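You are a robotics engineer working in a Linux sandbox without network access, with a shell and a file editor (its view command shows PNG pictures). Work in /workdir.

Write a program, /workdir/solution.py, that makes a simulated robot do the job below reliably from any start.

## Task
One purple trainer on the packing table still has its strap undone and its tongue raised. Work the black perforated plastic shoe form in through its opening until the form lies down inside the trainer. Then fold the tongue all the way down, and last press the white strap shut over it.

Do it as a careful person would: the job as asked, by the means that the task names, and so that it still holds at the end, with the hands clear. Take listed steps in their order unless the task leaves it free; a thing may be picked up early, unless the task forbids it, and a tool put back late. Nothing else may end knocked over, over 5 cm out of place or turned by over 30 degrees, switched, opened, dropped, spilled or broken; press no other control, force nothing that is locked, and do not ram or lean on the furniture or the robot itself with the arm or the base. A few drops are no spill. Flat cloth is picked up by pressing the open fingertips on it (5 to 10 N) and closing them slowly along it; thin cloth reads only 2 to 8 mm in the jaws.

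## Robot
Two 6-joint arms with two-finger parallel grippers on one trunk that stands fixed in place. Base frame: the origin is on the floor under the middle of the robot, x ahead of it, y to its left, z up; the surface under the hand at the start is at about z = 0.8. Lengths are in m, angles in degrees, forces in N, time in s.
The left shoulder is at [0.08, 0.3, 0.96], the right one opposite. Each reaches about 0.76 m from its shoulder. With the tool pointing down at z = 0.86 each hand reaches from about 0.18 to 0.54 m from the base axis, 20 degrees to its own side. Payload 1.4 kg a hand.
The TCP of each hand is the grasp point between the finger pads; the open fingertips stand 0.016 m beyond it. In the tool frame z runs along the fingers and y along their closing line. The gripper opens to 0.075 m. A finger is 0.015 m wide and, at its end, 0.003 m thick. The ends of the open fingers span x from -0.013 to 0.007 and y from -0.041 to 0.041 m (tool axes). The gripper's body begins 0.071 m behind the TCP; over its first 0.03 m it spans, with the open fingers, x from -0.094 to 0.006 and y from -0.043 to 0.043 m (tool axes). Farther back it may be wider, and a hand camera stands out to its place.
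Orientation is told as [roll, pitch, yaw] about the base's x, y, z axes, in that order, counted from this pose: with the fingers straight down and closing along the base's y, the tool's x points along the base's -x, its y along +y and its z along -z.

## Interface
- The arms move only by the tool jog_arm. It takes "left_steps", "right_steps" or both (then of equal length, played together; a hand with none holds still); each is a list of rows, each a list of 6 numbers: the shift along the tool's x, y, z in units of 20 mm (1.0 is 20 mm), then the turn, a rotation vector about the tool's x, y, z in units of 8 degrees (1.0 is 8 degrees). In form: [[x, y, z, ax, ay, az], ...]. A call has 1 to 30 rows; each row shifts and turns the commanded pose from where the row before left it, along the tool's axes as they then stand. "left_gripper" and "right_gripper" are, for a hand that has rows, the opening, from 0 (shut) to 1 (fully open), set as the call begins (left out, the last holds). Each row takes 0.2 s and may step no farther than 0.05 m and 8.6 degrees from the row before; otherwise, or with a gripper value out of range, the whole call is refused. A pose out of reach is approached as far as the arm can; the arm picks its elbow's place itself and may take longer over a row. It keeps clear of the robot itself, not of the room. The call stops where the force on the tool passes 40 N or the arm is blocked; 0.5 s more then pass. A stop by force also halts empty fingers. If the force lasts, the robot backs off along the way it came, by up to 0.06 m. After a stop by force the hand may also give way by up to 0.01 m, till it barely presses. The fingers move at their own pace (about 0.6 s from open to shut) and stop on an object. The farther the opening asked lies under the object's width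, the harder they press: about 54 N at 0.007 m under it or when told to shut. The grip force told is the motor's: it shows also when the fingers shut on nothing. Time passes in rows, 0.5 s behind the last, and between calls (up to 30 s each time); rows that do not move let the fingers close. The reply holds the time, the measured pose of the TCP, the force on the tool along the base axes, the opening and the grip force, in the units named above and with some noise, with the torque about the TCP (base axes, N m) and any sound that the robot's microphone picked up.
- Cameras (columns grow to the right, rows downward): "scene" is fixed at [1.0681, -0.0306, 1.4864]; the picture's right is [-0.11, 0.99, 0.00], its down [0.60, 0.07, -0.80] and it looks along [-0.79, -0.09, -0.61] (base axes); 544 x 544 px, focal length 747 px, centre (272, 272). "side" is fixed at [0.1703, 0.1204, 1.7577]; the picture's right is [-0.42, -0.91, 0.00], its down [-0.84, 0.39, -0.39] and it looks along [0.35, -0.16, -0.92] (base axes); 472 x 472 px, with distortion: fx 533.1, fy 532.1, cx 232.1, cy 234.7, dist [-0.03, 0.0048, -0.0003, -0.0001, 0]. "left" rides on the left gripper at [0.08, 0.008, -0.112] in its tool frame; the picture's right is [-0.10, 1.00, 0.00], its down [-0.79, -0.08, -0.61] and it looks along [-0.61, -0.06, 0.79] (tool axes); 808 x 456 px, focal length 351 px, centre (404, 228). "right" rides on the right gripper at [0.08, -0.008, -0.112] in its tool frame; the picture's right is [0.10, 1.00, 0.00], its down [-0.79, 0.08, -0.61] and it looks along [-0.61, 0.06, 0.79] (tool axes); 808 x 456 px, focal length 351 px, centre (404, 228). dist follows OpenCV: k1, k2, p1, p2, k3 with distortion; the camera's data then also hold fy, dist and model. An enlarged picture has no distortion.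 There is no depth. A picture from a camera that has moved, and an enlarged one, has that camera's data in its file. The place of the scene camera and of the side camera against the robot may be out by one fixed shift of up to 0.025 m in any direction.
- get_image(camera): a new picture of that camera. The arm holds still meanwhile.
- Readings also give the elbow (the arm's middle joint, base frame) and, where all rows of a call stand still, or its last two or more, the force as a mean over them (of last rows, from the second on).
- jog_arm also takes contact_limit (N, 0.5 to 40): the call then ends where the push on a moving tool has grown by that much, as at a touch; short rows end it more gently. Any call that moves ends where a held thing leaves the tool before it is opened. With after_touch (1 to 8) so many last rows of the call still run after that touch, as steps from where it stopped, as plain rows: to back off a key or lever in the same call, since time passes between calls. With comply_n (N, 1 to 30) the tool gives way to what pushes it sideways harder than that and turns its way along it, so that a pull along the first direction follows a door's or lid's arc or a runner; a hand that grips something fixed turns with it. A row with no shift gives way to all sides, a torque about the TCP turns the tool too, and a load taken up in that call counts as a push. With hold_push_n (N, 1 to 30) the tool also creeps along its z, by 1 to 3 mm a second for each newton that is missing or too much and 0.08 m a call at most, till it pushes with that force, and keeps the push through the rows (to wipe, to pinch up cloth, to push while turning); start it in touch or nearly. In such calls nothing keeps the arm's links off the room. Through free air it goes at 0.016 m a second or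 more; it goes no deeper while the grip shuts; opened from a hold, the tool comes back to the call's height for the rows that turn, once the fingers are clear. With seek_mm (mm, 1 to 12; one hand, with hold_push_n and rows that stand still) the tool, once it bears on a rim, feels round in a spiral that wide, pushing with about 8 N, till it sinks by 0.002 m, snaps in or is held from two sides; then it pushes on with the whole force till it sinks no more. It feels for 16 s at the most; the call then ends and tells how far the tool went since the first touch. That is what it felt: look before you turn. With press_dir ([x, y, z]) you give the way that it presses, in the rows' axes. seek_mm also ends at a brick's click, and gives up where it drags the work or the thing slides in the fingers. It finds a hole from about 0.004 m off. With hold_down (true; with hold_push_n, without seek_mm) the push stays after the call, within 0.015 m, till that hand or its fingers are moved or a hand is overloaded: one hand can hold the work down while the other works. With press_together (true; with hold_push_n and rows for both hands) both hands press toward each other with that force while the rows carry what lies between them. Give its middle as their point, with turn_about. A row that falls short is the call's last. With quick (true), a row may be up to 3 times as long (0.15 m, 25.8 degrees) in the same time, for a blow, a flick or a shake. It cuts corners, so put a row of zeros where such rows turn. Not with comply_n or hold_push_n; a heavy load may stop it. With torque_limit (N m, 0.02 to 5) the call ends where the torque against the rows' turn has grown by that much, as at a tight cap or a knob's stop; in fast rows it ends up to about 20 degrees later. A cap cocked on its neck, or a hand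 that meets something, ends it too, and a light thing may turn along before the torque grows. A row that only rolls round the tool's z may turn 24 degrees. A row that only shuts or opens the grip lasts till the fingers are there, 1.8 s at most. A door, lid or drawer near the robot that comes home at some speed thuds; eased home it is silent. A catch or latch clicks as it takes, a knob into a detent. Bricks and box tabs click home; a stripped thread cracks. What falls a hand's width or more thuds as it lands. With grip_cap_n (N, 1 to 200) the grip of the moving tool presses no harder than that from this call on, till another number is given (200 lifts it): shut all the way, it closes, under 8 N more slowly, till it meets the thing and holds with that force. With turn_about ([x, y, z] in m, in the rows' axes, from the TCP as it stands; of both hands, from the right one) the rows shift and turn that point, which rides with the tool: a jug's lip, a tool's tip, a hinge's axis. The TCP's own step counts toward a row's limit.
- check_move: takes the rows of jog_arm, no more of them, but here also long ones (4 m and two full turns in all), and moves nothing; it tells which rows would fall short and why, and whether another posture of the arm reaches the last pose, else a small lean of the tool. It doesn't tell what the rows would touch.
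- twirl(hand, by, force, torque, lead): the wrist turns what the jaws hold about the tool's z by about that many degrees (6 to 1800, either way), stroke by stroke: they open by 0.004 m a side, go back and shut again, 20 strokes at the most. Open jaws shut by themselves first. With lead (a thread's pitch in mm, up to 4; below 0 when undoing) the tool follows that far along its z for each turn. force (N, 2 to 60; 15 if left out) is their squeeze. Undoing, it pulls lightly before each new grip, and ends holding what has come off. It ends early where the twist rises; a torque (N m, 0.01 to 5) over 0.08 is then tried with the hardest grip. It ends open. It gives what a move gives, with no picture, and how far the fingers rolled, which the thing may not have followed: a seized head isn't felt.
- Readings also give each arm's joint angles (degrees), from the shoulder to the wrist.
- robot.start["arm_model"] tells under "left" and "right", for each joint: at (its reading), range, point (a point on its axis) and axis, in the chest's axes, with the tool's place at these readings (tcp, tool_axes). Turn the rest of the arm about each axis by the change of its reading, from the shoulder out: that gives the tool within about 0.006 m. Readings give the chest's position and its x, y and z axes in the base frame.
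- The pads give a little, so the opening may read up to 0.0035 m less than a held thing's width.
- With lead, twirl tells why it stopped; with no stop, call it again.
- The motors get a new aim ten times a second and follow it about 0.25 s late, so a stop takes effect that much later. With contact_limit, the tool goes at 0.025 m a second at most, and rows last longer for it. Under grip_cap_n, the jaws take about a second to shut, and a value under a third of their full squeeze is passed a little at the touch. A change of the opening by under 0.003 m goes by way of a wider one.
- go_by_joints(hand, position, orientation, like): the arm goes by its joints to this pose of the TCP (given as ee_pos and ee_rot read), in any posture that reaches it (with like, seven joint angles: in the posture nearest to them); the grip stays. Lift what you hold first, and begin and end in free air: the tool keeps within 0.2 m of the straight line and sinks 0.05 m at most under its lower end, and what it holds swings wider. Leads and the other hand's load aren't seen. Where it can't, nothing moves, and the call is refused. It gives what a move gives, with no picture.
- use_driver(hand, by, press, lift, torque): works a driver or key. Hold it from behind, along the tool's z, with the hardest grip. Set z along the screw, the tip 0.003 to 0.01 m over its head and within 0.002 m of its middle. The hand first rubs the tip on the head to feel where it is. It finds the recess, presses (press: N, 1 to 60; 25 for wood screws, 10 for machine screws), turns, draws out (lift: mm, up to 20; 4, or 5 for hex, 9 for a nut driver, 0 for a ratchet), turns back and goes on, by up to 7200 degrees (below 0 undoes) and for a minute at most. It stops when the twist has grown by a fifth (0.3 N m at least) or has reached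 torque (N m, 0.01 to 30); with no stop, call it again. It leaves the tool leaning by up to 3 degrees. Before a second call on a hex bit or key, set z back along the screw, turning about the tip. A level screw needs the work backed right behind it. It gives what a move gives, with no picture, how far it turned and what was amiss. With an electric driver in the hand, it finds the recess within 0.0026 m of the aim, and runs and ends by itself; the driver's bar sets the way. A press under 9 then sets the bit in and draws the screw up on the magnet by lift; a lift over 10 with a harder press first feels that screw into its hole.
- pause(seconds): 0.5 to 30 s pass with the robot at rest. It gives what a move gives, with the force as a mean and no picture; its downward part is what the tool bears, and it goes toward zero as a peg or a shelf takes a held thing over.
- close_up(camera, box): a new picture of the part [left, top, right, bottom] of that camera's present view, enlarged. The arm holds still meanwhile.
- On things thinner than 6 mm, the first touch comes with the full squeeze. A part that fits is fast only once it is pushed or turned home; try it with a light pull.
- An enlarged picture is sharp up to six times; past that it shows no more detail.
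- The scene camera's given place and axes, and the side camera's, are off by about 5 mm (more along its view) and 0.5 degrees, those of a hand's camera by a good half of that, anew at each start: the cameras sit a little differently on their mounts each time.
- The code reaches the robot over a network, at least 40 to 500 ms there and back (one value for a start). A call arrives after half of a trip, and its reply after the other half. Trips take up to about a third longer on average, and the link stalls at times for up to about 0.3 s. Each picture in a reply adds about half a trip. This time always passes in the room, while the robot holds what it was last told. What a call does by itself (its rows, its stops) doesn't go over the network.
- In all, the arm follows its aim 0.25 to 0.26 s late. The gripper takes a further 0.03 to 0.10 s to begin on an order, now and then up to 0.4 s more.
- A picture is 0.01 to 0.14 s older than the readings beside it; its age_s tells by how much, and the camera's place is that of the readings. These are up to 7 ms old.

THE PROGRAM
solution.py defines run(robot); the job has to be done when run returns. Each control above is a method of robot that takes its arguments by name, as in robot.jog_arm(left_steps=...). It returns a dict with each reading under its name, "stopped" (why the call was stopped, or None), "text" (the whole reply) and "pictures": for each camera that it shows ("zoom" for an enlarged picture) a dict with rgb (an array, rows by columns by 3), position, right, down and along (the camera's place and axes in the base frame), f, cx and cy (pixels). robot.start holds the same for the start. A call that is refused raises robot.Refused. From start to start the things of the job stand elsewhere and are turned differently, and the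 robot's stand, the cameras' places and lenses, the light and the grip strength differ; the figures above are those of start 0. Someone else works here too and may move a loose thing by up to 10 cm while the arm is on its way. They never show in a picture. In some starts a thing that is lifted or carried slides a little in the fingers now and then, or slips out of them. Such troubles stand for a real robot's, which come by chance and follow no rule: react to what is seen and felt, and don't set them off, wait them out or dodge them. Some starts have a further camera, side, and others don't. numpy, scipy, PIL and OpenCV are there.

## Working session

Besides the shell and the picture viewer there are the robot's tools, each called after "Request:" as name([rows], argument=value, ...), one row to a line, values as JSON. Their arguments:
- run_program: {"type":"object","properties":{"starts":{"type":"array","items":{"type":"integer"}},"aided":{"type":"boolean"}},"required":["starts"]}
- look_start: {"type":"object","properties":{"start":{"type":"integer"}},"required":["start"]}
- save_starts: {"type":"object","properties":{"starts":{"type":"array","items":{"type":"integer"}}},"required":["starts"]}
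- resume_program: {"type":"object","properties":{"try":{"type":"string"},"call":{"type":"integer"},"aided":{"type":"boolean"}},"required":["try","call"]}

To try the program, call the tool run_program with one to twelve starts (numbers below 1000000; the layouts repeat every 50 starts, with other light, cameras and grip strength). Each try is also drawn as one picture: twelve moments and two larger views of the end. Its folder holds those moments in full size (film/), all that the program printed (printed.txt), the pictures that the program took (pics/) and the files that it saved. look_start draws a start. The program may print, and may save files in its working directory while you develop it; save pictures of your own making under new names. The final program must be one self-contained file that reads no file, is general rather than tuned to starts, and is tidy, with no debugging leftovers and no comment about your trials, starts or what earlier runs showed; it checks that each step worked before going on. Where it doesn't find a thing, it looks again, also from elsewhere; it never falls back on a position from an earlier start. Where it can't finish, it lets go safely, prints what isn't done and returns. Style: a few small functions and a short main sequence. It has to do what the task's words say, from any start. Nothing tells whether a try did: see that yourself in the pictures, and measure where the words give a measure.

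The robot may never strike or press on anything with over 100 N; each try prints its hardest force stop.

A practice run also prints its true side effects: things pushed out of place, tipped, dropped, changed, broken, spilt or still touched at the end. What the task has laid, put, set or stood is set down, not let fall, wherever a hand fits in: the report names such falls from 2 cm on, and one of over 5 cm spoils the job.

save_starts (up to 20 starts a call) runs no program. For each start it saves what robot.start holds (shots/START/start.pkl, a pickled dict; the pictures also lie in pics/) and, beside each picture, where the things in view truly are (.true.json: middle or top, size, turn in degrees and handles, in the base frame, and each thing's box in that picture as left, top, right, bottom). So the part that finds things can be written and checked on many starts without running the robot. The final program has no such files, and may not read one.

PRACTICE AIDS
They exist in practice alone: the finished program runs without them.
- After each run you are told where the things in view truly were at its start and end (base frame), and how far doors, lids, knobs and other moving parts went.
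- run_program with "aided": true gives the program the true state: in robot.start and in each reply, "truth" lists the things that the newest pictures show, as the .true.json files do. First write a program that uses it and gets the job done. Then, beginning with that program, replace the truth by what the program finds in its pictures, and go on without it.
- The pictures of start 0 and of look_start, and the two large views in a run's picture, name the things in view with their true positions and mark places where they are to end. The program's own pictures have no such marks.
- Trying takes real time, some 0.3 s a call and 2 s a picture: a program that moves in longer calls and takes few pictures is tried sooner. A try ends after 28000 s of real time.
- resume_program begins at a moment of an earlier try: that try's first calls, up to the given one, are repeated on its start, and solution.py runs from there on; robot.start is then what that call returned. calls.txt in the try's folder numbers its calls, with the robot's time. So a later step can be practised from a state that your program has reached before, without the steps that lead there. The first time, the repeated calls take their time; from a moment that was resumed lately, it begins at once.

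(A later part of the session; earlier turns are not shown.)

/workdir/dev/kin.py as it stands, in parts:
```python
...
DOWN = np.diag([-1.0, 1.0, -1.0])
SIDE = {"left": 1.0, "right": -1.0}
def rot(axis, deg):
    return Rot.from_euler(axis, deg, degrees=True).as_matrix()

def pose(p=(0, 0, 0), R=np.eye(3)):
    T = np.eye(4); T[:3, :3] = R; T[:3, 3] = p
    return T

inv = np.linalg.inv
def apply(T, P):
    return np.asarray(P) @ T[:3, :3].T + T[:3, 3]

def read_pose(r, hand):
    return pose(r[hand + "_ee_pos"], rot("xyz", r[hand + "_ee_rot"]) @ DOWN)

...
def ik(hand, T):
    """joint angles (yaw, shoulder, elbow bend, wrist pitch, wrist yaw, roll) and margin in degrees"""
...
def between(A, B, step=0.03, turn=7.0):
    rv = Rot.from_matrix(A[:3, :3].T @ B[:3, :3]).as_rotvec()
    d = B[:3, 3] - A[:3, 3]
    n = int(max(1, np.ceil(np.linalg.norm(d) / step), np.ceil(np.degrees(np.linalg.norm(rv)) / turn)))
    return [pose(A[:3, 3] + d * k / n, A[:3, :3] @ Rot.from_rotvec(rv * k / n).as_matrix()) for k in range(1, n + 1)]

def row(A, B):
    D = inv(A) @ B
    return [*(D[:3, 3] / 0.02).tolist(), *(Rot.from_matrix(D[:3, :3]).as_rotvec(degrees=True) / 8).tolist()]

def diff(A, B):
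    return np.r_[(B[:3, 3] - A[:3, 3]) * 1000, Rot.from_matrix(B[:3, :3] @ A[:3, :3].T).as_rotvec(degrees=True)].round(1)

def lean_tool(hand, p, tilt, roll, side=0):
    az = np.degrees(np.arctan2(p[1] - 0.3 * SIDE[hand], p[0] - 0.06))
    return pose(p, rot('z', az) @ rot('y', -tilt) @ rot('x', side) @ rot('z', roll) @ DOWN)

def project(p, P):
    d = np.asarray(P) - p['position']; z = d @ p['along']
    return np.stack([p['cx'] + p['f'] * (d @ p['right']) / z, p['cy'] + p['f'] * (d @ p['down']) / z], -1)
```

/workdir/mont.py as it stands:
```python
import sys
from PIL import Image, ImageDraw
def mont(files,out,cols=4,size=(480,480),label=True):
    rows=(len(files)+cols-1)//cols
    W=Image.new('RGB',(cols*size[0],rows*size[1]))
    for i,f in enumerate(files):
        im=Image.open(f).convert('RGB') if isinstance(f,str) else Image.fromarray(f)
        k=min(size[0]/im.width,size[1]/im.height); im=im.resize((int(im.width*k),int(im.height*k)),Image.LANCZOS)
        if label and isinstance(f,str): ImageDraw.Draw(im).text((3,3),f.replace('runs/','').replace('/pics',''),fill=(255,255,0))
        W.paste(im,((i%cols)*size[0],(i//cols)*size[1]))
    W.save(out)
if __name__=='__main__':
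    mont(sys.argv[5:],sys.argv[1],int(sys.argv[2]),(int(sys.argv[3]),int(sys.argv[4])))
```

View /workdir/pics/a.png

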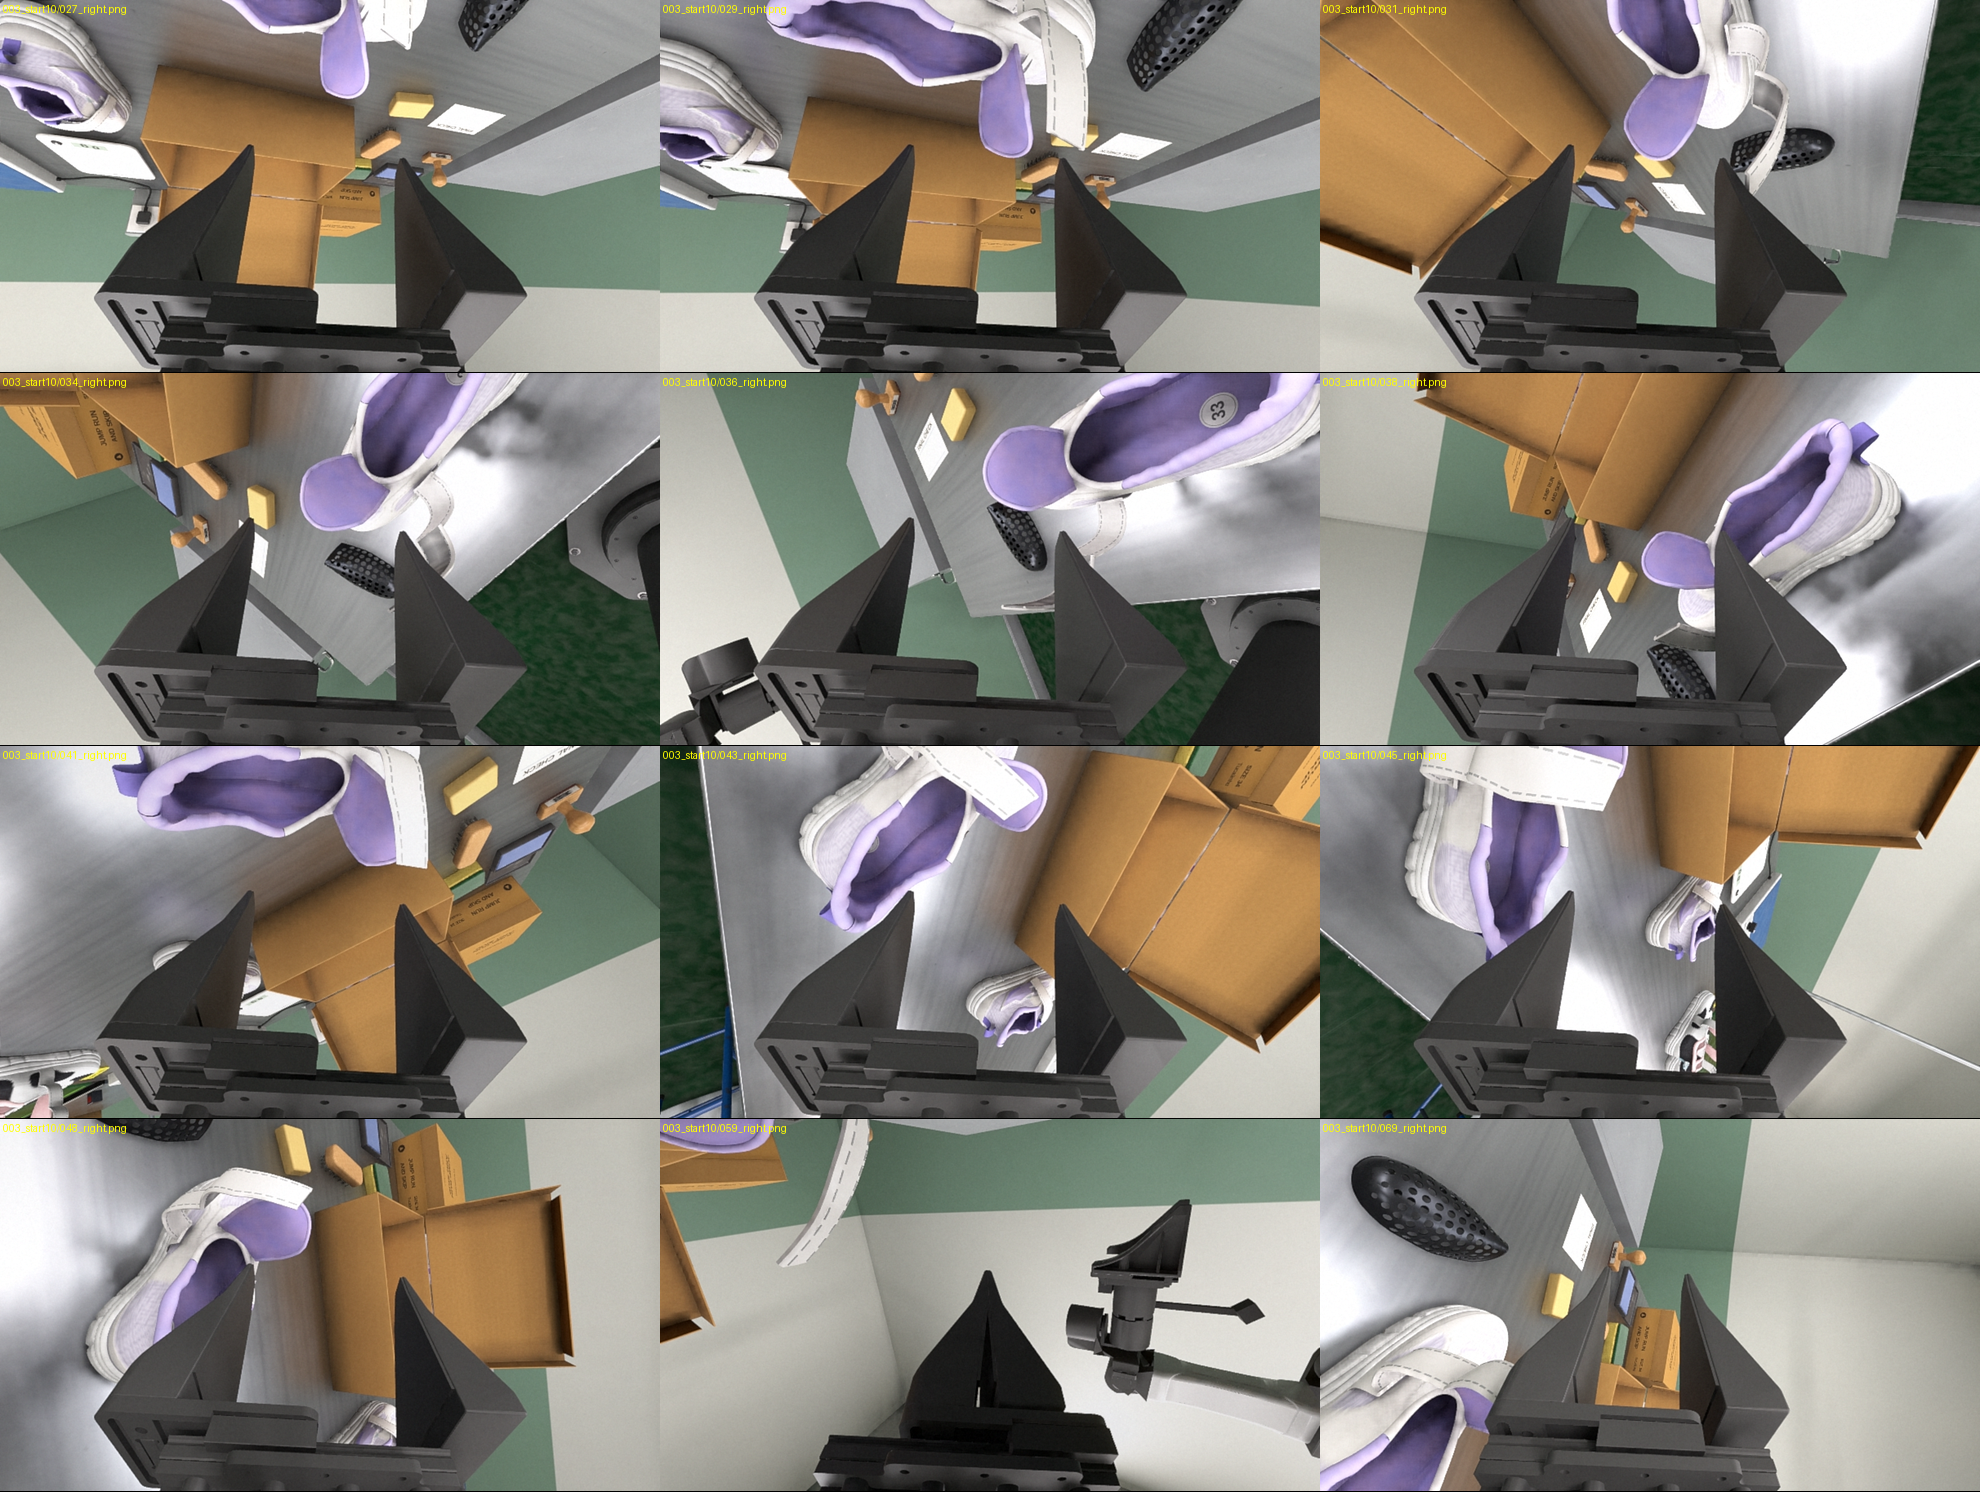

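View /workdir/pics/b.png

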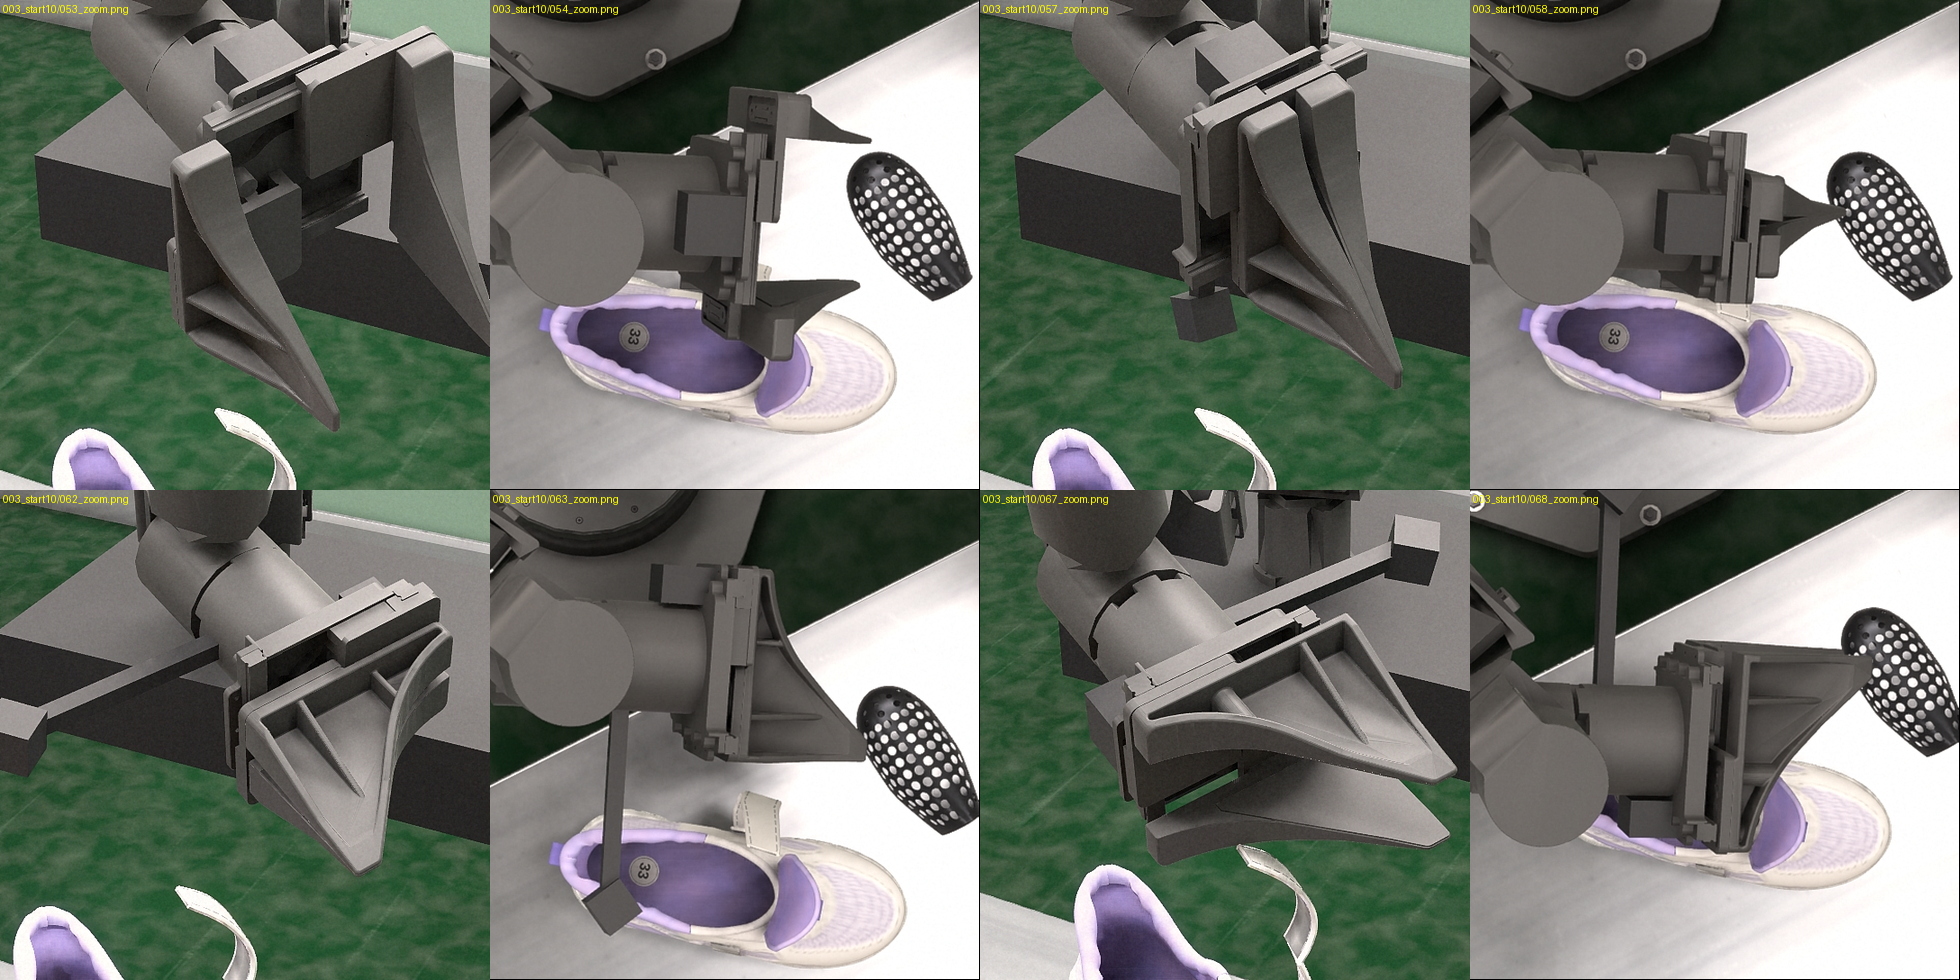

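```bash
cd /workdir; cat >> dev/kin.py <<'E'

def fk(hand, q):
    q = np.radians(np.atleast_2d(q))
    yaw, sh, el, wp, swing, roll = q.T
    fore = sh + el - np.radians(13.75)
    lean = np.pi - sh - el - wp
    r = 0.02 + 0.264 * np.sin(sh) + 0.2523 * np.sin(fore) + 0.074 * np.sin(lean)
    h = 0.96 + 0.264 * np.cos(sh) + 0.2523 * np.cos(fore) - 0.074 * np.cos(lean)
    R = (Rot.from_euler("ZYX", np.c_[yaw, -lean, swing]) * Rot.from_euler("z", roll[:, None])).as_matrix() @ DOWN
    T = np.tile(np.eye(4), (len(q), 1, 1))
    T[:, :3, :3] = R
    T[:, :3, 3] = np.c_[0.06 + r * np.cos(yaw), 0.3 * SIDE[hand] + r * np.sin(yaw), h] + 0.1662 * R[:, :, 2] + 0.0441 * R[:, :, 0]
    return T

def truth(r, name):
    ts = [t for t in r['truth'] if name in t['name']]
    return ts[0] if ts else None

def tpose(t):
    return pose([t['centre'][0], t['centre'][1], 0.7995], rot('z', t['yaw']))
E
cat > dev/e2.py <<'E'
HAND=np.array([[0,.04,.016],[0,-.04,.016],[-.094,.06,-.056],[-.094,-.06,-.056],[.1,0,-.1],[.08,0,-.09],[.11,0,-.12]])
def run(robot):
    log=open('log.txt','w')
    def P(*a): print(*a,file=log,flush=True)
    r=s=robot.start
    cmd={h:read_pose(r,h) for h in SIDE}
    def follow(h,ps,g=None):
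        ps=[cmd[h]]+list(ps); fine=[ps[0]]
        for b in ps[1:]: fine+=between(fine[-1],b,.045,8.3)
        rows=[row(a,b) for a,b in zip(fine,fine[1:])]
        for i in range(0,len(rows),30):
            a={h+'_steps':rows[i:i+30]}
            if g is not None: a[h+'_gripper']=g
            r=robot.jog_arm(**a)
        cmd[h]=ps[-1]; P(h,diff(cmd[h],read_pose(r,h)),r['stopped'],'reach' in r['text']); return r
    def travel(h,T,g=None):
        a,b=ik(h,cmd[h])[0],ik(h,T)[0]
        n=int(np.linalg.norm(b-a)/7)+1
        return follow(h,fk(h,np.linspace(a,b,n+1)[1:]),g)
    park={h:lean_tool(h,np.array([.23,.44*SIDE[h],1.03]),10,0) for h in SIDE}
    for h in SIDE:
        follow(h,[pose([-.04,0,.11])@cmd[h]]); travel(h,park[h])
    out=[]
    shoe,form=truth(s,'right trainer'),truth(s,'form')
    for cam in ('scene','side'):
        o=robot.get_image(camera=cam); p=o['pictures'][cam]; out.append(('full',cam,o))
        for name,t,rad in (('shoe',shoe,.14),('form',form,.085)):
            c=np.array(t['centre']); u=project(p,c); w=int(2*rad*p['f']/((c-p['position'])@p['along'])); n=p['rgb'].shape[0]
            a=np.clip(u-w/2,0,n-w).astype(int)
            out.append((name,cam,robot.close_up(camera=cam,box=[int(a[0]),int(a[1]),int(a[0])+w,int(a[1])+w])))
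    rng=np.random.default_rng(0)
    for h,name,t,pts,zmin in (('right','shoe',shoe,[[0,-.11,.1],[0,.045,.14],[.03,-.03,.085],[-.03,-.03,.085],[0,.02,.065]],1.01),('left','form',form,[[0,-.055,.037],[0,.055,0],[.03,0,0],[-.03,0,0]],.9)):
        p=s['pictures'][h]; C=inv(read_pose(s,h))@pose(p['position'],np.c_[p['right'],p['down'],p['along']])
        W=apply(tpose(t),pts); az=np.degrees(np.arctan2(W[0,1]-.3*SIDE[h],W[0,0]-.06))
        q=rng.uniform([az-25,0,30,20,-35,-100],[az+25,65,120,85,35,100],(60000,6))
        T=fk(h,q); Ci=inv(T@C); c=np.einsum('nij,kj->nki',Ci[:,:3,:3],W)+Ci[:,None,:3,3]
        u=404+351*c[...,0]/c[...,2]; v=228+351*c[...,1]/c[...,2]
        ok=((v>20)&(v<170+.8*np.maximum(0,abs(u-404)-110))&(abs(u-404)<380)).all(1)
        ok&=(T[:,2,:3]@HAND.T+T[:,2,3:]).min(1)>zmin
        ok&=(T[:,1,3]>-.02)|(h=='right')
        travel(h,lean_tool(h,np.array([.33,.25*SIDE[h],1.07]),20,0))
        for roll in (-60,0,60):
            cost=c[...,2].mean(1)+abs(q[:,5]-roll)*.002+abs(u-404).mean(1)*.0005+10*~ok
            i=cost.argmin(); P(q[i].round(),cost[i])
            travel(h,T[i]); r=follow(h,[T[i]]); o=robot.get_image(camera=h); out.append((name,h,{**r,**o}))
        travel(h,lean_tool(h,np.array([.33,.25*SIDE[h],1.07]),20,0))
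    pickle.dump((s,out),open('z.pkl','wb'))
    if shoe['yaw']==-90:
        h='right'; c=np.array(shoe['centre'])
        travel(h,lean_tool(h,c+[-.02,-.1,.15],25,0),0)
        follow(h,[lean_tool(h,c+[-.02,-.1,-.02],25,0)])
        r=follow(h,between(cmd[h],lean_tool(h,c+[-.02,.04,-.02],25,0),.01))
        P(truth(r,'right trainer'))
        r=follow(h,[lean_tool(h,c+[-.02,-.05,.15],25,0)])
E
cat dev/kin.py dev/e2.py > solution.py
```

```text
(no output)
```

Request:
run_program(starts=[11,1,3,4,5,7,14,16,17], aided=true)

```text
start 11: the program ran to its end; ended at 54 s after 36 calls; force stops 0; side effects: shoe p was pushed out of place; picture: runs/004_start11/film.png
truly, at the start (base frame, m): small shoe form middle [0.529, 0.102, 0.818], turned 89.0 degrees; small purple right trainer middle [0.565, -0.19, 0.852], turned -90.0 degrees; shoe tongue middle [0.598, -0.191, 0.903], turned to 75.0 degrees (shut 0.0, open 75.0); hook-and-loop strap middle [0.568, -0.131, 0.882], turned to 88.0 degrees (shut 0.0, open 88.0); outer side of the collar middle [0.531, -0.219, 0.871], turned to -0.0 degrees (shut 0.0, open 28.0); inner side of the collar middle [0.531, -0.162, 0.871], turned to -0.0 degrees (shut 0.0, open 28.0); strap end middle [0.569, -0.11, 0.936], turned to 70.4 degrees (shut 0.0, open 70.0); check card middle [0.78, 0.19, 0.8], turned -88.0 degrees; crepe rubber block middle [0.76, 0.06, 0.81], turned -78.0 degrees
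truly, at the end (base frame, m): small shoe form middle [0.529, 0.102, 0.818], turned 89.0 degrees; small purple right trainer middle [0.559, -0.1, 0.852], turned -75.0 degrees; shoe tongue middle [0.589, -0.093, 0.903], turned to 71.9 degrees (shut 0.0, open 75.0); hook-and-loop strap middle [0.547, -0.042, 0.882], turned to 88.0 degrees (shut 0.0, open 88.0); outer side of the collar middle [0.534, -0.137, 0.871], turned to -0.0 degrees (shut 0.0, open 28.0); inner side of the collar middle [0.519, -0.082, 0.871], turned to -0.0 degrees (shut 0.0, open 28.0); strap end middle [0.542, -0.022, 0.936], turned to 70.4 degrees (shut 0.0, open 70.0); outer side of the collar middle [0.815, -0.379, 0.871], turned to -0.0 degrees (shut 0.0, open 28.0); strap end middle [0.852, -0.373, 0.869], turned to -0.0 degrees (shut 0.0, open 70.0); inner side of the collar middle [0.82, -0.435, 0.871], turned to -0.0 degrees (shut 0.0, open 28.0); shoe tongue middle [0.847, -0.405, 0.879], turned to -0.0 degrees (shut 0.0, open 75.0); hook-and-loop strap middle [0.855, -0.422, 0.883], turned to -0.0 degrees (shut 0.0, open 88.0); small purple left trainer middle [0.851, -0.405, 0.852], turned -86.0 degrees; shoe box middle [0.91, -0.16, 0.855], turned -180.0 degrees; crepe rubber block middle [0.76, 0.06, 0.81], turned -78.0 degrees
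truly, parts that move: shoe tongue turns from 0 (shut) to 75 (open) degrees: 75 at the start, 71.9 to 75 on the way, 71.9 at the end; hook-and-loop strap turns from 0 (shut) to 88 (open) degrees: 88 at the start, 88 to 88 on the way, 88 at the end; outer side of the collar turns from 0 (shut) to 28 (open) degrees: -0 at the start, -0 to -0 on the way, -0 at the end; inner side of the collar turns from 0 (shut) to 28 (open) degrees: -0 at the start, -0 to -0 on the way, -0 at the end; strap end turns from 0 (shut) to 70 (open) degrees: 70.4 at the start, 70.4 to 70.4 on the way, 70.4 at the end; inner side of the collar turns from 0 (shut) to 28 (open) degrees: -0 at the start, -0 to -0 on the way, -0 at the end; inner side of the collar turns from 0 (shut) to 28 (open) degrees: -0 at the start, -0 to -0 on the way, -0 at the end; shoe tongue turns from 0 (shut) to 75 (open) degrees: 75 at the start, 75 to 75 on the way, 75 at the end

start 1: the program ran to its end; ended at 51 s after 32 calls; force stops 0; side effects: none; picture: runs/004_start1/film.png
truly, at the start (base frame, m): small shoe form middle [0.45, 0.177, 0.818], turned 94.0 degrees; small purple right trainer middle [0.51, -0.066, 0.852], turned -111.0 degrees; shoe tongue middle [0.541, -0.078, 0.903], turned to 75.0 degrees (shut 0.0, open 75.0); hook-and-loop strap middle [0.534, -0.011, 0.882], turned to 88.0 degrees (shut 0.0, open 88.0); outer side of the collar middle [0.469, -0.081, 0.871], turned to -0.0 degrees (shut 0.0, open 28.0); inner side of the collar middle [0.488, -0.028, 0.871], turned to -0.0 degrees (shut 0.0, open 28.0); strap end middle [0.541, 0.008, 0.936], turned to 70.4 degrees (shut 0.0, open 70.0); check card middle [0.73, 0.24, 0.8], turned -88.0 degrees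; crepe rubber block middle [0.71, 0.11, 0.81], turned -78.0 degrees; small purple left trainer middle [0.801, -0.355, 0.852], turned -86.0 degrees
truly, at the end (base frame, m): small shoe form middle [0.45, 0.177, 0.818], turned 94.0 degrees; small purple right trainer middle [0.51, -0.066, 0.852], turned -111.0 degrees; shoe tongue middle [0.541, -0.078, 0.903], turned to 75.0 degrees (shut 0.0, open 75.0); hook-and-loop strap middle [0.534, -0.011, 0.882], turned to 88.0 degrees (shut 0.0, open 88.0); outer side of the collar middle [0.469, -0.081, 0.871], turned to -0.0 degrees (shut 0.0, open 28.0); inner side of the collar middle [0.488, -0.028, 0.871], turned to -0.0 degrees (shut 0.0, open 28.0); strap end middle [0.541, 0.008, 0.936], turned to 70.4 degrees (shut 0.0, open 70.0)
truly, parts that move: shoe tongue turns from 0 (shut) to 75 (open) degrees: 75 at the start, 75 to 75 on the way, 75 at the end; hook-and-loop strap turns from 0 (shut) to 88 (open) degrees: 88 at the start, 88 to 88 on the way, 88 at the end; outer side of the collar turns from 0 (shut) to 28 (open) degrees: -0 at the start, -0 to -0 on the way, -0 at the end; inner side of the collar turns from 0 (shut) to 28 (open) degrees: -0 at the start, -0 to -0 on the way, -0 at the end; strap end turns from 0 (shut) to 70 (open) degrees: 70.4 at the start, 70.4 to 70.4 on the way, 70.4 at the end; shoe tongue turns from 0 (shut) to 75 (open) degrees: 75 at the start, 75 to 75 on the way, 75 at the end; outer side of the collar turns from 0 (shut) to 28 (open) degrees: -0 at the start, -0 to -0 on the way, -0 at the end; strap end turns from 0 (shut) to 70 (open) degrees: 70.4 at the start, 70.4 to 70.4 on the way, 70.4 at the end

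start 3: the program ran to its end; ended at 53 s after 32 calls; force stops 0; side effects: none; picture: runs/004_start3/film.png
truly, at the start (base frame, m): small shoe form middle [0.403, 0.075, 0.818], turned 164.0 degrees; small purple right trainer middle [0.524, -0.285, 0.852], turned -6.0 degrees; shoe tongue middle [0.528, -0.252, 0.903], turned to 75.0 degrees (shut 0.0, open 75.0); hook-and-loop strap middle [0.465, -0.276, 0.882], turned to 88.0 degrees (shut 0.0, open 88.0); strap end middle [0.445, -0.273, 0.936], turned to 70.4 degrees (shut 0.0, open 70.0); inner side of the collar middle [0.493, -0.316, 0.871], turned to -0.0 degrees (shut 0.0, open 28.0); outer side of the collar middle [0.549, -0.321, 0.871], turned to -0.0 degrees (shut 0.0, open 28.0); check card middle [0.68, 0.14, 0.8], turned -88.0 degrees; top drawer middle [0.612, 0.53, 0.661], slid to 0.0 (shut 0.0, open 0.415); crepe rubber block middle [0.66, 0.01, 0.81], turned -78.0 degrees; rubber stamp middle [0.82, 0.19, 0.838], turned -85.0 degrees
truly, at the end (base frame, m): small shoe form middle [0.403, 0.075, 0.818], turned 164.0 degrees; small purple right trainer middle [0.524, -0.285, 0.852], turned -6.0 degrees; shoe tongue middle [0.528, -0.252, 0.903], turned to 75.0 degrees (shut 0.0, open 75.0); hook-and-loop strap middle [0.465, -0.276, 0.882], turned to 88.0 degrees (shut 0.0, open 88.0); strap end middle [0.445, -0.273, 0.936], turned to 70.4 degrees (shut 0.0, open 70.0); inner side of the collar middle [0.493, -0.316, 0.871], turned to -0.0 degrees (shut 0.0, open 28.0); outer side of the collar middle [0.549, -0.321, 0.871], turned to -0.0 degrees (shut 0.0, open 28.0)
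truly, parts that move: shoe tongue turns from 0 (shut) to 75 (open) degrees: 75 at the start, 75 to 75 on the way, 75 at the end; hook-and-loop strap turns from 0 (shut) to 88 (open) degrees: 88 at the start, 88 to 88 on the way, 88 at the end; strap end turns from 0 (shut) to 70 (open) degrees: 70.4 at the start, 70.4 to 70.4 on the way, 70.4 at the end; inner side of the collar turns from 0 (shut) to 28 (open) degrees: -0 at the start, -0 to -0 on the way, -0 at the end; outer side of the collar turns from 0 (shut) to 28 (open) degrees: -0 at the start, -0 to -0 on the way, -0 at the end; top drawer slides from 0 (shut) to 415 (open) mm: 0 at the start, 0 to 0 on the way, 0 at the end; shoe tongue turns from 0 (shut) to 75 (open) degrees: 75 at the start, 75 to 75 on the way, 75 at the end; hook-and-loop strap turns from 0 (shut) to 88 (open) degrees: 88 at the start, 88 to 88 on the way, 88 at the end

start 4: the program ran to its end; ended at 46 s after 32 calls; force stops 0; side effects: none; picture: runs/004_start4/film.png
truly, at the start (base frame, m): small shoe form middle [0.606, 0.163, 0.818], turned 63.0 degrees; small purple right trainer middle [0.644, -0.12, 0.852], turned 89.0 degrees; shoe tongue middle [0.611, -0.118, 0.903], turned to 75.0 degrees (shut 0.0, open 75.0); hook-and-loop strap middle [0.64, -0.179, 0.882], turned to 88.0 degrees (shut 0.0, open 88.0); strap end middle [0.639, -0.2, 0.936], turned to 70.4 degrees (shut 0.0, open 70.0); inner side of the collar middle [0.677, -0.148, 0.871], turned to -0.0 degrees (shut 0.0, open 28.0); outer side of the collar middle [0.678, -0.092, 0.871], turned to -0.0 degrees (shut 0.0, open 28.0); check card middle [0.78, 0.14, 0.8], turned -88.0 degrees; outer side of the collar middle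 [0.815, -0.429, 0.871], turned to -0.0 degrees (shut 0.0, open 28.0)
truly, at the end (base frame, m): small shoe form middle [0.606, 0.163, 0.818], turned 63.0 degrees; small purple right trainer middle [0.644, -0.12, 0.852], turned 89.0 degrees; shoe tongue middle [0.611, -0.118, 0.903], turned to 75.0 degrees (shut 0.0, open 75.0); hook-and-loop strap middle [0.64, -0.179, 0.882], turned to 88.0 degrees (shut 0.0, open 88.0); strap end middle [0.639, -0.2, 0.936], turned to 70.4 degrees (shut 0.0, open 70.0); inner side of the collar middle [0.677, -0.148, 0.871], turned to -0.0 degrees (shut 0.0, open 28.0); outer side of the collar middle [0.678, -0.092, 0.871], turned to -0.0 degrees (shut 0.0, open 28.0)
truly, parts that move: shoe tongue turns from 0 (shut) to 75 (open) degrees: 75 at the start, 75 to 75 on the way, 75 at the end; hook-and-loop strap turns from 0 (shut) to 88 (open) degrees: 88 at the start, 88 to 88 on the way, 88 at the end; strap end turns from 0 (shut) to 70 (open) degrees: 70.4 at the start, 70.4 to 70.4 on the way, 70.4 at the end; inner side of the collar turns from 0 (shut) to 28 (open) degrees: -0 at the start, -0 to -0 on the way, -0 at the end; outer side of the collar turns from 0 (shut) to 28 (open) degrees: -0 at the start, -0 to -0 on the way, -0 at the end; outer side of the collar turns from 0 (shut) to 28 (open) degrees: -0 at the start, -0 to -0 on the way, -0 at the end; outer side of the collar turns from 0 (shut) to 28 (open) degrees: -0 at the start, -0 to -0 on the way, -0 at the end; shoe tongue turns from 0 (shut) to 75 (open) degrees: 75 at the start, 75 to 75 on the way, 75 at the end

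start 5: the program ran to its end; ended at 42 s after 32 calls; force stops 0; side effects: none; picture: runs/004_start5/film.png
truly, at the start (base frame, m): small shoe form middle [0.6, 0.164, 0.818], turned -109.0 degrees; small purple right trainer middle [0.643, -0.197, 0.852], turned 16.0 degrees; shoe tongue middle [0.635, -0.165, 0.903], turned to 75.0 degrees (shut 0.0, open 75.0); hook-and-loop strap middle [0.585, -0.211, 0.882], turned to 88.0 degrees (shut 0.0, open 88.0); strap end middle [0.566, -0.216, 0.936], turned to 70.4 degrees (shut 0.0, open 70.0); inner side of the collar middle [0.627, -0.237, 0.871], turned to -0.0 degrees (shut 0.0, open 28.0); outer side of the collar middle [0.681, -0.221, 0.871], turned to -0.0 degrees (shut 0.0, open 28.0); check card middle [0.73, 0.19, 0.8], turned -88.0 degrees; outer side of the collar middle [0.765, -0.379, 0.871], turned to -0.0 degrees (shut 0.0, open 28.0); inner side of the collar middle [0.77, -0.435, 0.871], turned to -0.0 degrees (shut 0.0, open 28.0); crepe rubber block middle [0.71, 0.06, 0.81], turned -78.0 degrees; strap end middle [0.802, -0.373, 0.869], turned to -0.0 degrees (shut 0.0, open 70.0); shoe tongue middle [0.797, -0.405, 0.879], turned to -0.0 degrees (shut 0.0, open 75.0); small purple left trainer middle [0.801, -0.405, 0.852], turned -86.0 degrees; hook-and-loop strap middle [0.805, -0.422, 0.883], turned to -0.0 degrees (shut 0.0, open 88.0)
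truly, at the end (base frame, m): small shoe form middle [0.6, 0.164, 0.818], turned -109.0 degrees; small purple right trainer middle [0.643, -0.197, 0.852], turned 16.0 degrees; shoe tongue middle [0.635, -0.165, 0.903], turned to 75.0 degrees (shut 0.0, open 75.0); hook-and-loop strap middle [0.585, -0.211, 0.882], turned to 88.0 degrees (shut 0.0, open 88.0); strap end middle [0.566, -0.216, 0.936], turned to 70.4 degrees (shut 0.0, open 70.0); inner side of the collar middle [0.627, -0.237, 0.871], turned to -0.0 degrees (shut 0.0, open 28.0); outer side of the collar middle [0.681, -0.221, 0.871], turned to -0.0 degrees (shut 0.0, open 28.0)
truly, parts that move: shoe tongue turns from 0 (shut) to 75 (open) degrees: 75 at the start, 75 to 75 on the way, 75 at the end; hook-and-loop strap turns from 0 (shut) to 88 (open) degrees: 88 at the start, 88 to 88 on the way, 88 at the end; strap end turns from 0 (shut) to 70 (open) degrees: 70.4 at the start, 70.4 to 70.4 on the way, 70.4 at the end; inner side of the collar turns from 0 (shut) to 28 (open) degrees: -0 at the start, -0 to -0 on the way, -0 at the end; outer side of the collar turns from 0 (shut) to 28 (open) degrees: -0 at the start, -0 to -0 on the way, -0 at the end; outer side of the collar turns from 0 (shut) to 28 (open) degrees: -0 at the start, -0 to -0 on the way, -0 at the end; inner side of the collar turns from 0 (shut) to 28 (open) degrees: -0 at the start, -0 to -0 on the way, -0 at the end; strap end turns from 0 (shut) to 70 (open) degrees: -0 at the start, -0 to -0 on the way, -0 at the end

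start 7: the program ran to its end; ended at 45 s after 32 calls; force stops 0; side effects: none; picture: runs/004_start7/film.png
truly, at the start (base frame, m): small shoe form middle [0.605, 0.075, 0.818], turned -166.0 degrees; small purple right trainer middle [0.452, -0.105, 0.852], turned 12.0 degrees; shoe tongue middle [0.446, -0.072, 0.903], turned to 75.0 degrees (shut 0.0, open 75.0); hook-and-loop strap middle [0.393, -0.115, 0.882], turned to 88.0 degrees (shut 0.0, open 88.0); inner side of the collar middle [0.432, -0.144, 0.871], turned to -0.0 degrees (shut 0.0, open 28.0); strap end middle [0.373, -0.118, 0.936], turned to 70.4 degrees (shut 0.0, open 70.0); outer side of the collar middle [0.487, -0.131, 0.871], turned to -0.0 degrees (shut 0.0, open 28.0); check card middle [0.73, 0.19, 0.8], turned -88.0 degrees; crepe rubber block middle [0.71, 0.06, 0.81], turned -78.0 degrees; top drawer middle [0.662, 0.58, 0.661], slid to 0.0 (shut 0.0, open 0.415)
truly, at the end (base frame, m): small shoe form middle [0.605, 0.075, 0.818], turned -166.0 degrees; small purple right trainer middle [0.452, -0.105, 0.852], turned 12.0 degrees; shoe tongue middle [0.446, -0.072, 0.903], turned to 75.0 degrees (shut 0.0, open 75.0); hook-and-loop strap middle [0.393, -0.115, 0.882], turned to 88.0 degrees (shut 0.0, open 88.0); strap end middle [0.373, -0.118, 0.936], turned to 70.4 degrees (shut 0.0, open 70.0); inner side of the collar middle [0.432, -0.144, 0.871], turned to -0.0 degrees (shut 0.0, open 28.0); outer side of the collar middle [0.487, -0.131, 0.871], turned to -0.0 degrees (shut 0.0, open 28.0)
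truly, parts that move: shoe tongue turns from 0 (shut) to 75 (open) degrees: 75 at the start, 75 to 75 on the way, 75 at the end; hook-and-loop strap turns from 0 (shut) to 88 (open) degrees: 88 at the start, 88 to 88 on the way, 88 at the end; inner side of the collar turns from 0 (shut) to 28 (open) degrees: -0 at the start, -0 to -0 on the way, -0 at the end; strap end turns from 0 (shut) to 70 (open) degrees: 70.4 at the start, 70.4 to 70.4 on the way, 70.4 at the end; outer side of the collar turns from 0 (shut) to 28 (open) degrees: -0 at the start, -0 to -0 on the way, -0 at the end; top drawer slides from 0 (shut) to 415 (open) mm: 0 at the start, 0 to 0 on the way, 0 at the end

start 14: the program ran to its end; ended at 41 s after 32 calls; force stops 0; side effects: none; picture: runs/004_start14/film.png
truly, at the start (base frame, m): small shoe form middle [0.605, 0.258, 0.818], turned -6.0 degrees; small purple right trainer middle [0.516, -0.039, 0.852], turned 118.0 degrees; shoe tongue middle [0.487, -0.054, 0.903], turned to 75.0 degrees (shut 0.0, open 75.0); hook-and-loop strap middle [0.542, -0.093, 0.882], turned to 88.0 degrees (shut 0.0, open 88.0); strap end middle [0.552, -0.111, 0.936], turned to 70.4 degrees (shut 0.0, open 70.0); inner side of the collar middle [0.559, -0.047, 0.871], turned to -0.0 degrees (shut 0.0, open 28.0); outer side of the collar middle [0.532, 0.002, 0.871], turned to -0.0 degrees (shut 0.0, open 28.0); check card middle [0.73, 0.24, 0.8], turned -88.0 degrees; outer side of the collar middle [0.765, -0.329, 0.871], turned to -0.0 degrees (shut 0.0, open 28.0); crepe rubber block middle [0.71, 0.11, 0.81], turned -78.0 degrees; inner side of the collar middle [0.77, -0.385, 0.871], turned to -0.0 degrees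 (shut 0.0, open 28.0); shoe tongue middle [0.797, -0.355, 0.879], turned to -0.0 degrees (shut 0.0, open 75.0); strap end middle [0.802, -0.323, 0.869], turned to -0.0 degrees (shut 0.0, open 70.0); small purple left trainer middle [0.801, -0.355, 0.852], turned -86.0 degrees; hook-and-loop strap middle [0.805, -0.372, 0.883], turned to -0.0 degrees (shut 0.0, open 88.0)
truly, at the end (base frame, m): small shoe form middle [0.605, 0.258, 0.818], turned -6.0 degrees; small purple right trainer middle [0.516, -0.039, 0.852], turned 118.0 degrees; shoe tongue middle [0.487, -0.054, 0.903], turned to 75.0 degrees (shut 0.0, open 75.0); hook-and-loop strap middle [0.542, -0.093, 0.882], turned to 88.0 degrees (shut 0.0, open 88.0); strap end middle [0.552, -0.111, 0.936], turned to 70.4 degrees (shut 0.0, open 70.0); inner side of the collar middle [0.559, -0.047, 0.871], turned to -0.0 degrees (shut 0.0, open 28.0); outer side of the collar middle [0.532, 0.002, 0.871], turned to -0.0 degrees (shut 0.0, open 28.0)
truly, parts that move: shoe tongue turns from 0 (shut) to 75 (open) degrees: 75 at the start, 75 to 75 on the way, 75 at the end; hook-and-loop strap turns from 0 (shut) to 88 (open) degrees: 88 at the start, 88 to 88 on the way, 88 at the end; strap end turns from 0 (shut) to 70 (open) degrees: 70.4 at the start, 70.4 to 70.4 on the way, 70.4 at the end; inner side of the collar turns from 0 (shut) to 28 (open) degrees: -0 at the start, -0 to -0 on the way, -0 at the end; outer side of the collar turns from 0 (shut) to 28 (open) degrees: -0 at the start, -0 to -0 on the way, -0 at the end; outer side of the collar turns from 0 (shut) to 28 (open) degrees: -0 at the start, -0 to -0 on the way, -0 at the end; inner side of the collar turns from 0 (shut) to 28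 (open) degrees: -0 at the start, -0 to -0 on the way, -0 at the end; shoe tongue turns from 0 (shut) to 75 (open) degrees: -0 at the start, -0 to -0 on the way, -0 at the end

start 16: the program ran to its end; ended at 45 s after 32 calls; force stops 0; side effects: none; picture: runs/004_start16/film.png
truly, at the start (base frame, m): small shoe form middle [0.476, 0.079, 0.818], turned 116.0 degrees; small purple right trainer middle [0.502, -0.205, 0.852], turned 57.0 degrees; shoe tongue middle [0.475, -0.186, 0.903], turned to 75.0 degrees (shut 0.0, open 75.0); hook-and-loop strap middle [0.467, -0.253, 0.882], turned to 88.0 degrees (shut 0.0, open 88.0); strap end middle [0.456, -0.27, 0.936], turned to 70.4 degrees (shut 0.0, open 70.0); inner side of the collar middle [0.516, -0.246, 0.871], turned to -0.0 degrees (shut 0.0, open 28.0); outer side of the collar middle [0.546, -0.199, 0.871], turned to -0.0 degrees (shut 0.0, open 28.0); check card middle [0.73, 0.19, 0.8], turned -88.0 degrees; crepe rubber block middle [0.71, 0.06, 0.81], turned -78.0 degrees; top drawer middle [0.662, 0.58, 0.661], slid to 0.0 (shut 0.0, open 0.415)
truly, at the end (base frame, m): small shoe form middle [0.476, 0.079, 0.818], turned 116.0 degrees; small purple right trainer middle [0.502, -0.205, 0.852], turned 57.0 degrees; shoe tongue middle [0.475, -0.186, 0.903], turned to 75.0 degrees (shut 0.0, open 75.0); hook-and-loop strap middle [0.467, -0.253, 0.882], turned to 88.0 degrees (shut 0.0, open 88.0); strap end middle [0.456, -0.27, 0.936], turned to 70.4 degrees (shut 0.0, open 70.0); inner side of the collar middle [0.516, -0.246, 0.871], turned to -0.0 degrees (shut 0.0, open 28.0); outer side of the collar middle [0.546, -0.199, 0.871], turned to -0.0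 degrees (shut 0.0, open 28.0)
truly, parts that move: shoe tongue turns from 0 (shut) to 75 (open) degrees: 75 at the start, 75 to 75 on the way, 75 at the end; hook-and-loop strap turns from 0 (shut) to 88 (open) degrees: 88 at the start, 88 to 88 on the way, 88 at the end; strap end turns from 0 (shut) to 70 (open) degrees: 70.4 at the start, 70.4 to 70.4 on the way, 70.4 at the end; inner side of the collar turns from 0 (shut) to 28 (open) degrees: -0 at the start, -0 to -0 on the way, -0 at the end; outer side of the collar turns from 0 (shut) to 28 (open) degrees: -0 at the start, -0 to -0 on the way, -0 at the end; top drawer slides from 0 (shut) to 415 (open) mm: 0 at the start, 0 to 0 on the way, 0 at the end; strap end turns from 0 (shut) to 70 (open) degrees: 70.4 at the start, 70.4 to 70.4 on the way, 70.4 at the end; inner side of the collar turns from 0 (shut) to 28 (open) degrees: -0 at the start, -0 to -0 on the way, -0 at the end

start 17: the program ran to its end; ended at 55 s after 32 calls; force stops 0; side effects: none; picture: runs/004_start17/film.png
truly, at the start (base frame, m): small shoe form middle [0.477, 0.036, 0.818], turned -75.0 degrees; small purple right trainer middle [0.586, -0.142, 0.852], turned 119.0 degrees; shoe tongue middle [0.557, -0.157, 0.903], turned to 75.0 degrees (shut 0.0, open 75.0); hook-and-loop strap middle [0.613, -0.195, 0.882], turned to 88.0 degrees (shut 0.0, open 88.0); strap end middle [0.622, -0.213, 0.936], turned to 70.4 degrees (shut 0.0, open 70.0); inner side of the collar middle [0.629, -0.15, 0.871], turned to -0.0 degrees (shut 0.0, open 28.0); outer side of the collar middle [0.602, -0.1, 0.871], turned to -0.0 degrees (shut 0.0, open 28.0); check card middle [0.73, 0.19, 0.8], turned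 -88.0 degrees; outer side of the collar middle [0.765, -0.379, 0.871], turned to -0.0 degrees (shut 0.0, open 28.0); crepe rubber block middle [0.71, 0.06, 0.81], turned -78.0 degrees; small purple left trainer middle [0.801, -0.405, 0.852], turned -86.0 degrees; top drawer middle [0.662, 0.58, 0.661], slid to 0.0 (shut 0.0, open 0.415)
truly, at the end (base frame, m): small shoe form middle [0.477, 0.036, 0.818], turned -75.0 degrees; small purple right trainer middle [0.586, -0.142, 0.852], turned 119.0 degrees; shoe tongue middle [0.557, -0.157, 0.903], turned to 75.0 degrees (shut 0.0, open 75.0); hook-and-loop strap middle [0.613, -0.195, 0.882], turned to 88.0 degrees (shut 0.0, open 88.0); strap end middle [0.622, -0.213, 0.936], turned to 70.4 degrees (shut 0.0, open 70.0); outer side of the collar middle [0.602, -0.1, 0.871], turned to -0.0 degrees (shut 0.0, open 28.0); inner side of the collar middle [0.629, -0.15, 0.871], turned to -0.0 degrees (shut 0.0, open 28.0)
truly, parts that move: shoe tongue turns from 0 (shut) to 75 (open) degrees: 75 at the start, 75 to 75 on the way, 75 at the end; hook-and-loop strap turns from 0 (shut) to 88 (open) degrees: 88 at the start, 88 to 88 on the way, 88 at the end; strap end turns from 0 (shut) to 70 (open) degrees: 70.4 at the start, 70.4 to 70.4 on the way, 70.4 at the end; inner side of the collar turns from 0 (shut) to 28 (open) degrees: -0 at the start, -0 to -0 on the way, -0 at the end; outer side of the collar turns from 0 (shut) to 28 (open) degrees: -0 at the start, -0 to -0 on the way, -0 at the end; outer side of the collar turns from 0 (shut) to 28 (open) degrees: -0 at the start, -0 to -0 on the way, -0 at the end; top drawer slides from 0 (shut) to 415 (open) mm: 0 at the start, 0 to 0 on the way, 0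 at the end; outer side of the collar turns from 0 (shut) to 28 (open) degrees: -0 at the start, -0 to -0 on the way, -0 at the end
```

```bash
cd /workdir; cat runs/004_start11/log.txt;  python3 - <<'E'
import pickle,glob
from mont import mont
a=[];b=[]
for f in sorted(glob.glob('runs/004_*/z.pkl')):
    s,out=pickle.load(open(f,'rb'))
    for n,c,o in out:
        if n=='shoe' and c in('scene','side'): a.append(o['pictures']['zoom']['rgb'])
        if n=='shoe' and c=='right': b.append(o['pictures'][c]['rgb'])
mont(a,'pics/a.png',6,(330,330)); mont(b[:16],'pics/b.png',4,(490,277))
E
```

```text
left [-0.2  0.5 -4.7  0.   0.7  0.1] None False
left [ 1.   0.   0.1 -0.   0.4  0.2] None False
right [-2.1 -0.8 -5.4  0.   0.9 -0.1] None False
right [ 1.6 -0.6 -0.5  0.1  0.3  0.2] None False
right [-1.3  0.1 -1.5  0.1  0.3  0.1] None False
[  1.  25.  62.  78.  12. -68.] 0.3266064954285921
right [-2.4  0.1  2.4 -0.5 -0.3  0.4] None False
right [-2.4  0.1  2.4 -0.6 -0.4  0.4] None False
[ 2.  7. 90. 50. 22. 32.] 0.3565560025164455
right [ 0.8 -1.9 -2.6 -0.1  0.6 -0.5] None False
right [ 0.8 -1.8 -2.8 -0.1  0.6 -0.5] None False
[11. 33. 49. 67.  5. 60.] 0.314935753013747
right [-2.6 -0.7  3.3  0.6 -0.3 -0.3] None False
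right [-2.6 -0.7  3.3  0.5 -0.3 -0.2] None False
right [ 3.1  0.3  0.6  0.  -0.2  0.8] None False
left [-3.6  0.6 -1.4 -0.   0.5 -0.2] None False
[-15.  44.  56.  67. -24. -48.] 0.27177914462192404
left [-1.2  3.7  2.2  0.4 -0.   0.6] None False
left [ 0.2  3.7  2.2  0.3 -0.3  0.6] None False
[-15.  14. 101.  34. -13.  -0.] 0.28832278458848515
left [ 1.3 -0.8 -2.1  0.2  0.4 -0.3] None False
left [ 0.8 -1.1 -2.5  0.2  0.4 -0.3] None False
[-16.  16. 105.  25.  -5.  70.] 0.28867101947552587
left [ 0.7  2.4  5.6 -0.3 -0.4  0. ] None False
left [ 0.7  2.4  4.4 -0.3 -0.3  0. ] None False
left [ 0.5 -1.6 -5.4 -0.1  0.5 -0.1] None False
right [-2.7  0.1  4.1 -0.2 -0.1  0.3] None False
right [ 3.5  0.5  7.6 -0.2 -1.   0.3] None False
right [ 0.9 -3.6  5.2 -0.1 -0.9 -0.7] None False
{'name': 'small purple right trainer', 'centre': [0.559, -0.1, 0.852], 'size': [0.085, 0.231, 0.105], 'yaw': -75.0, 'tilt': 0, 'foot_top_z': [0.799, 0.904]}
right [ 0.3 -0.7 -1.6 -0.1 -0.3 -0.1] None False
```

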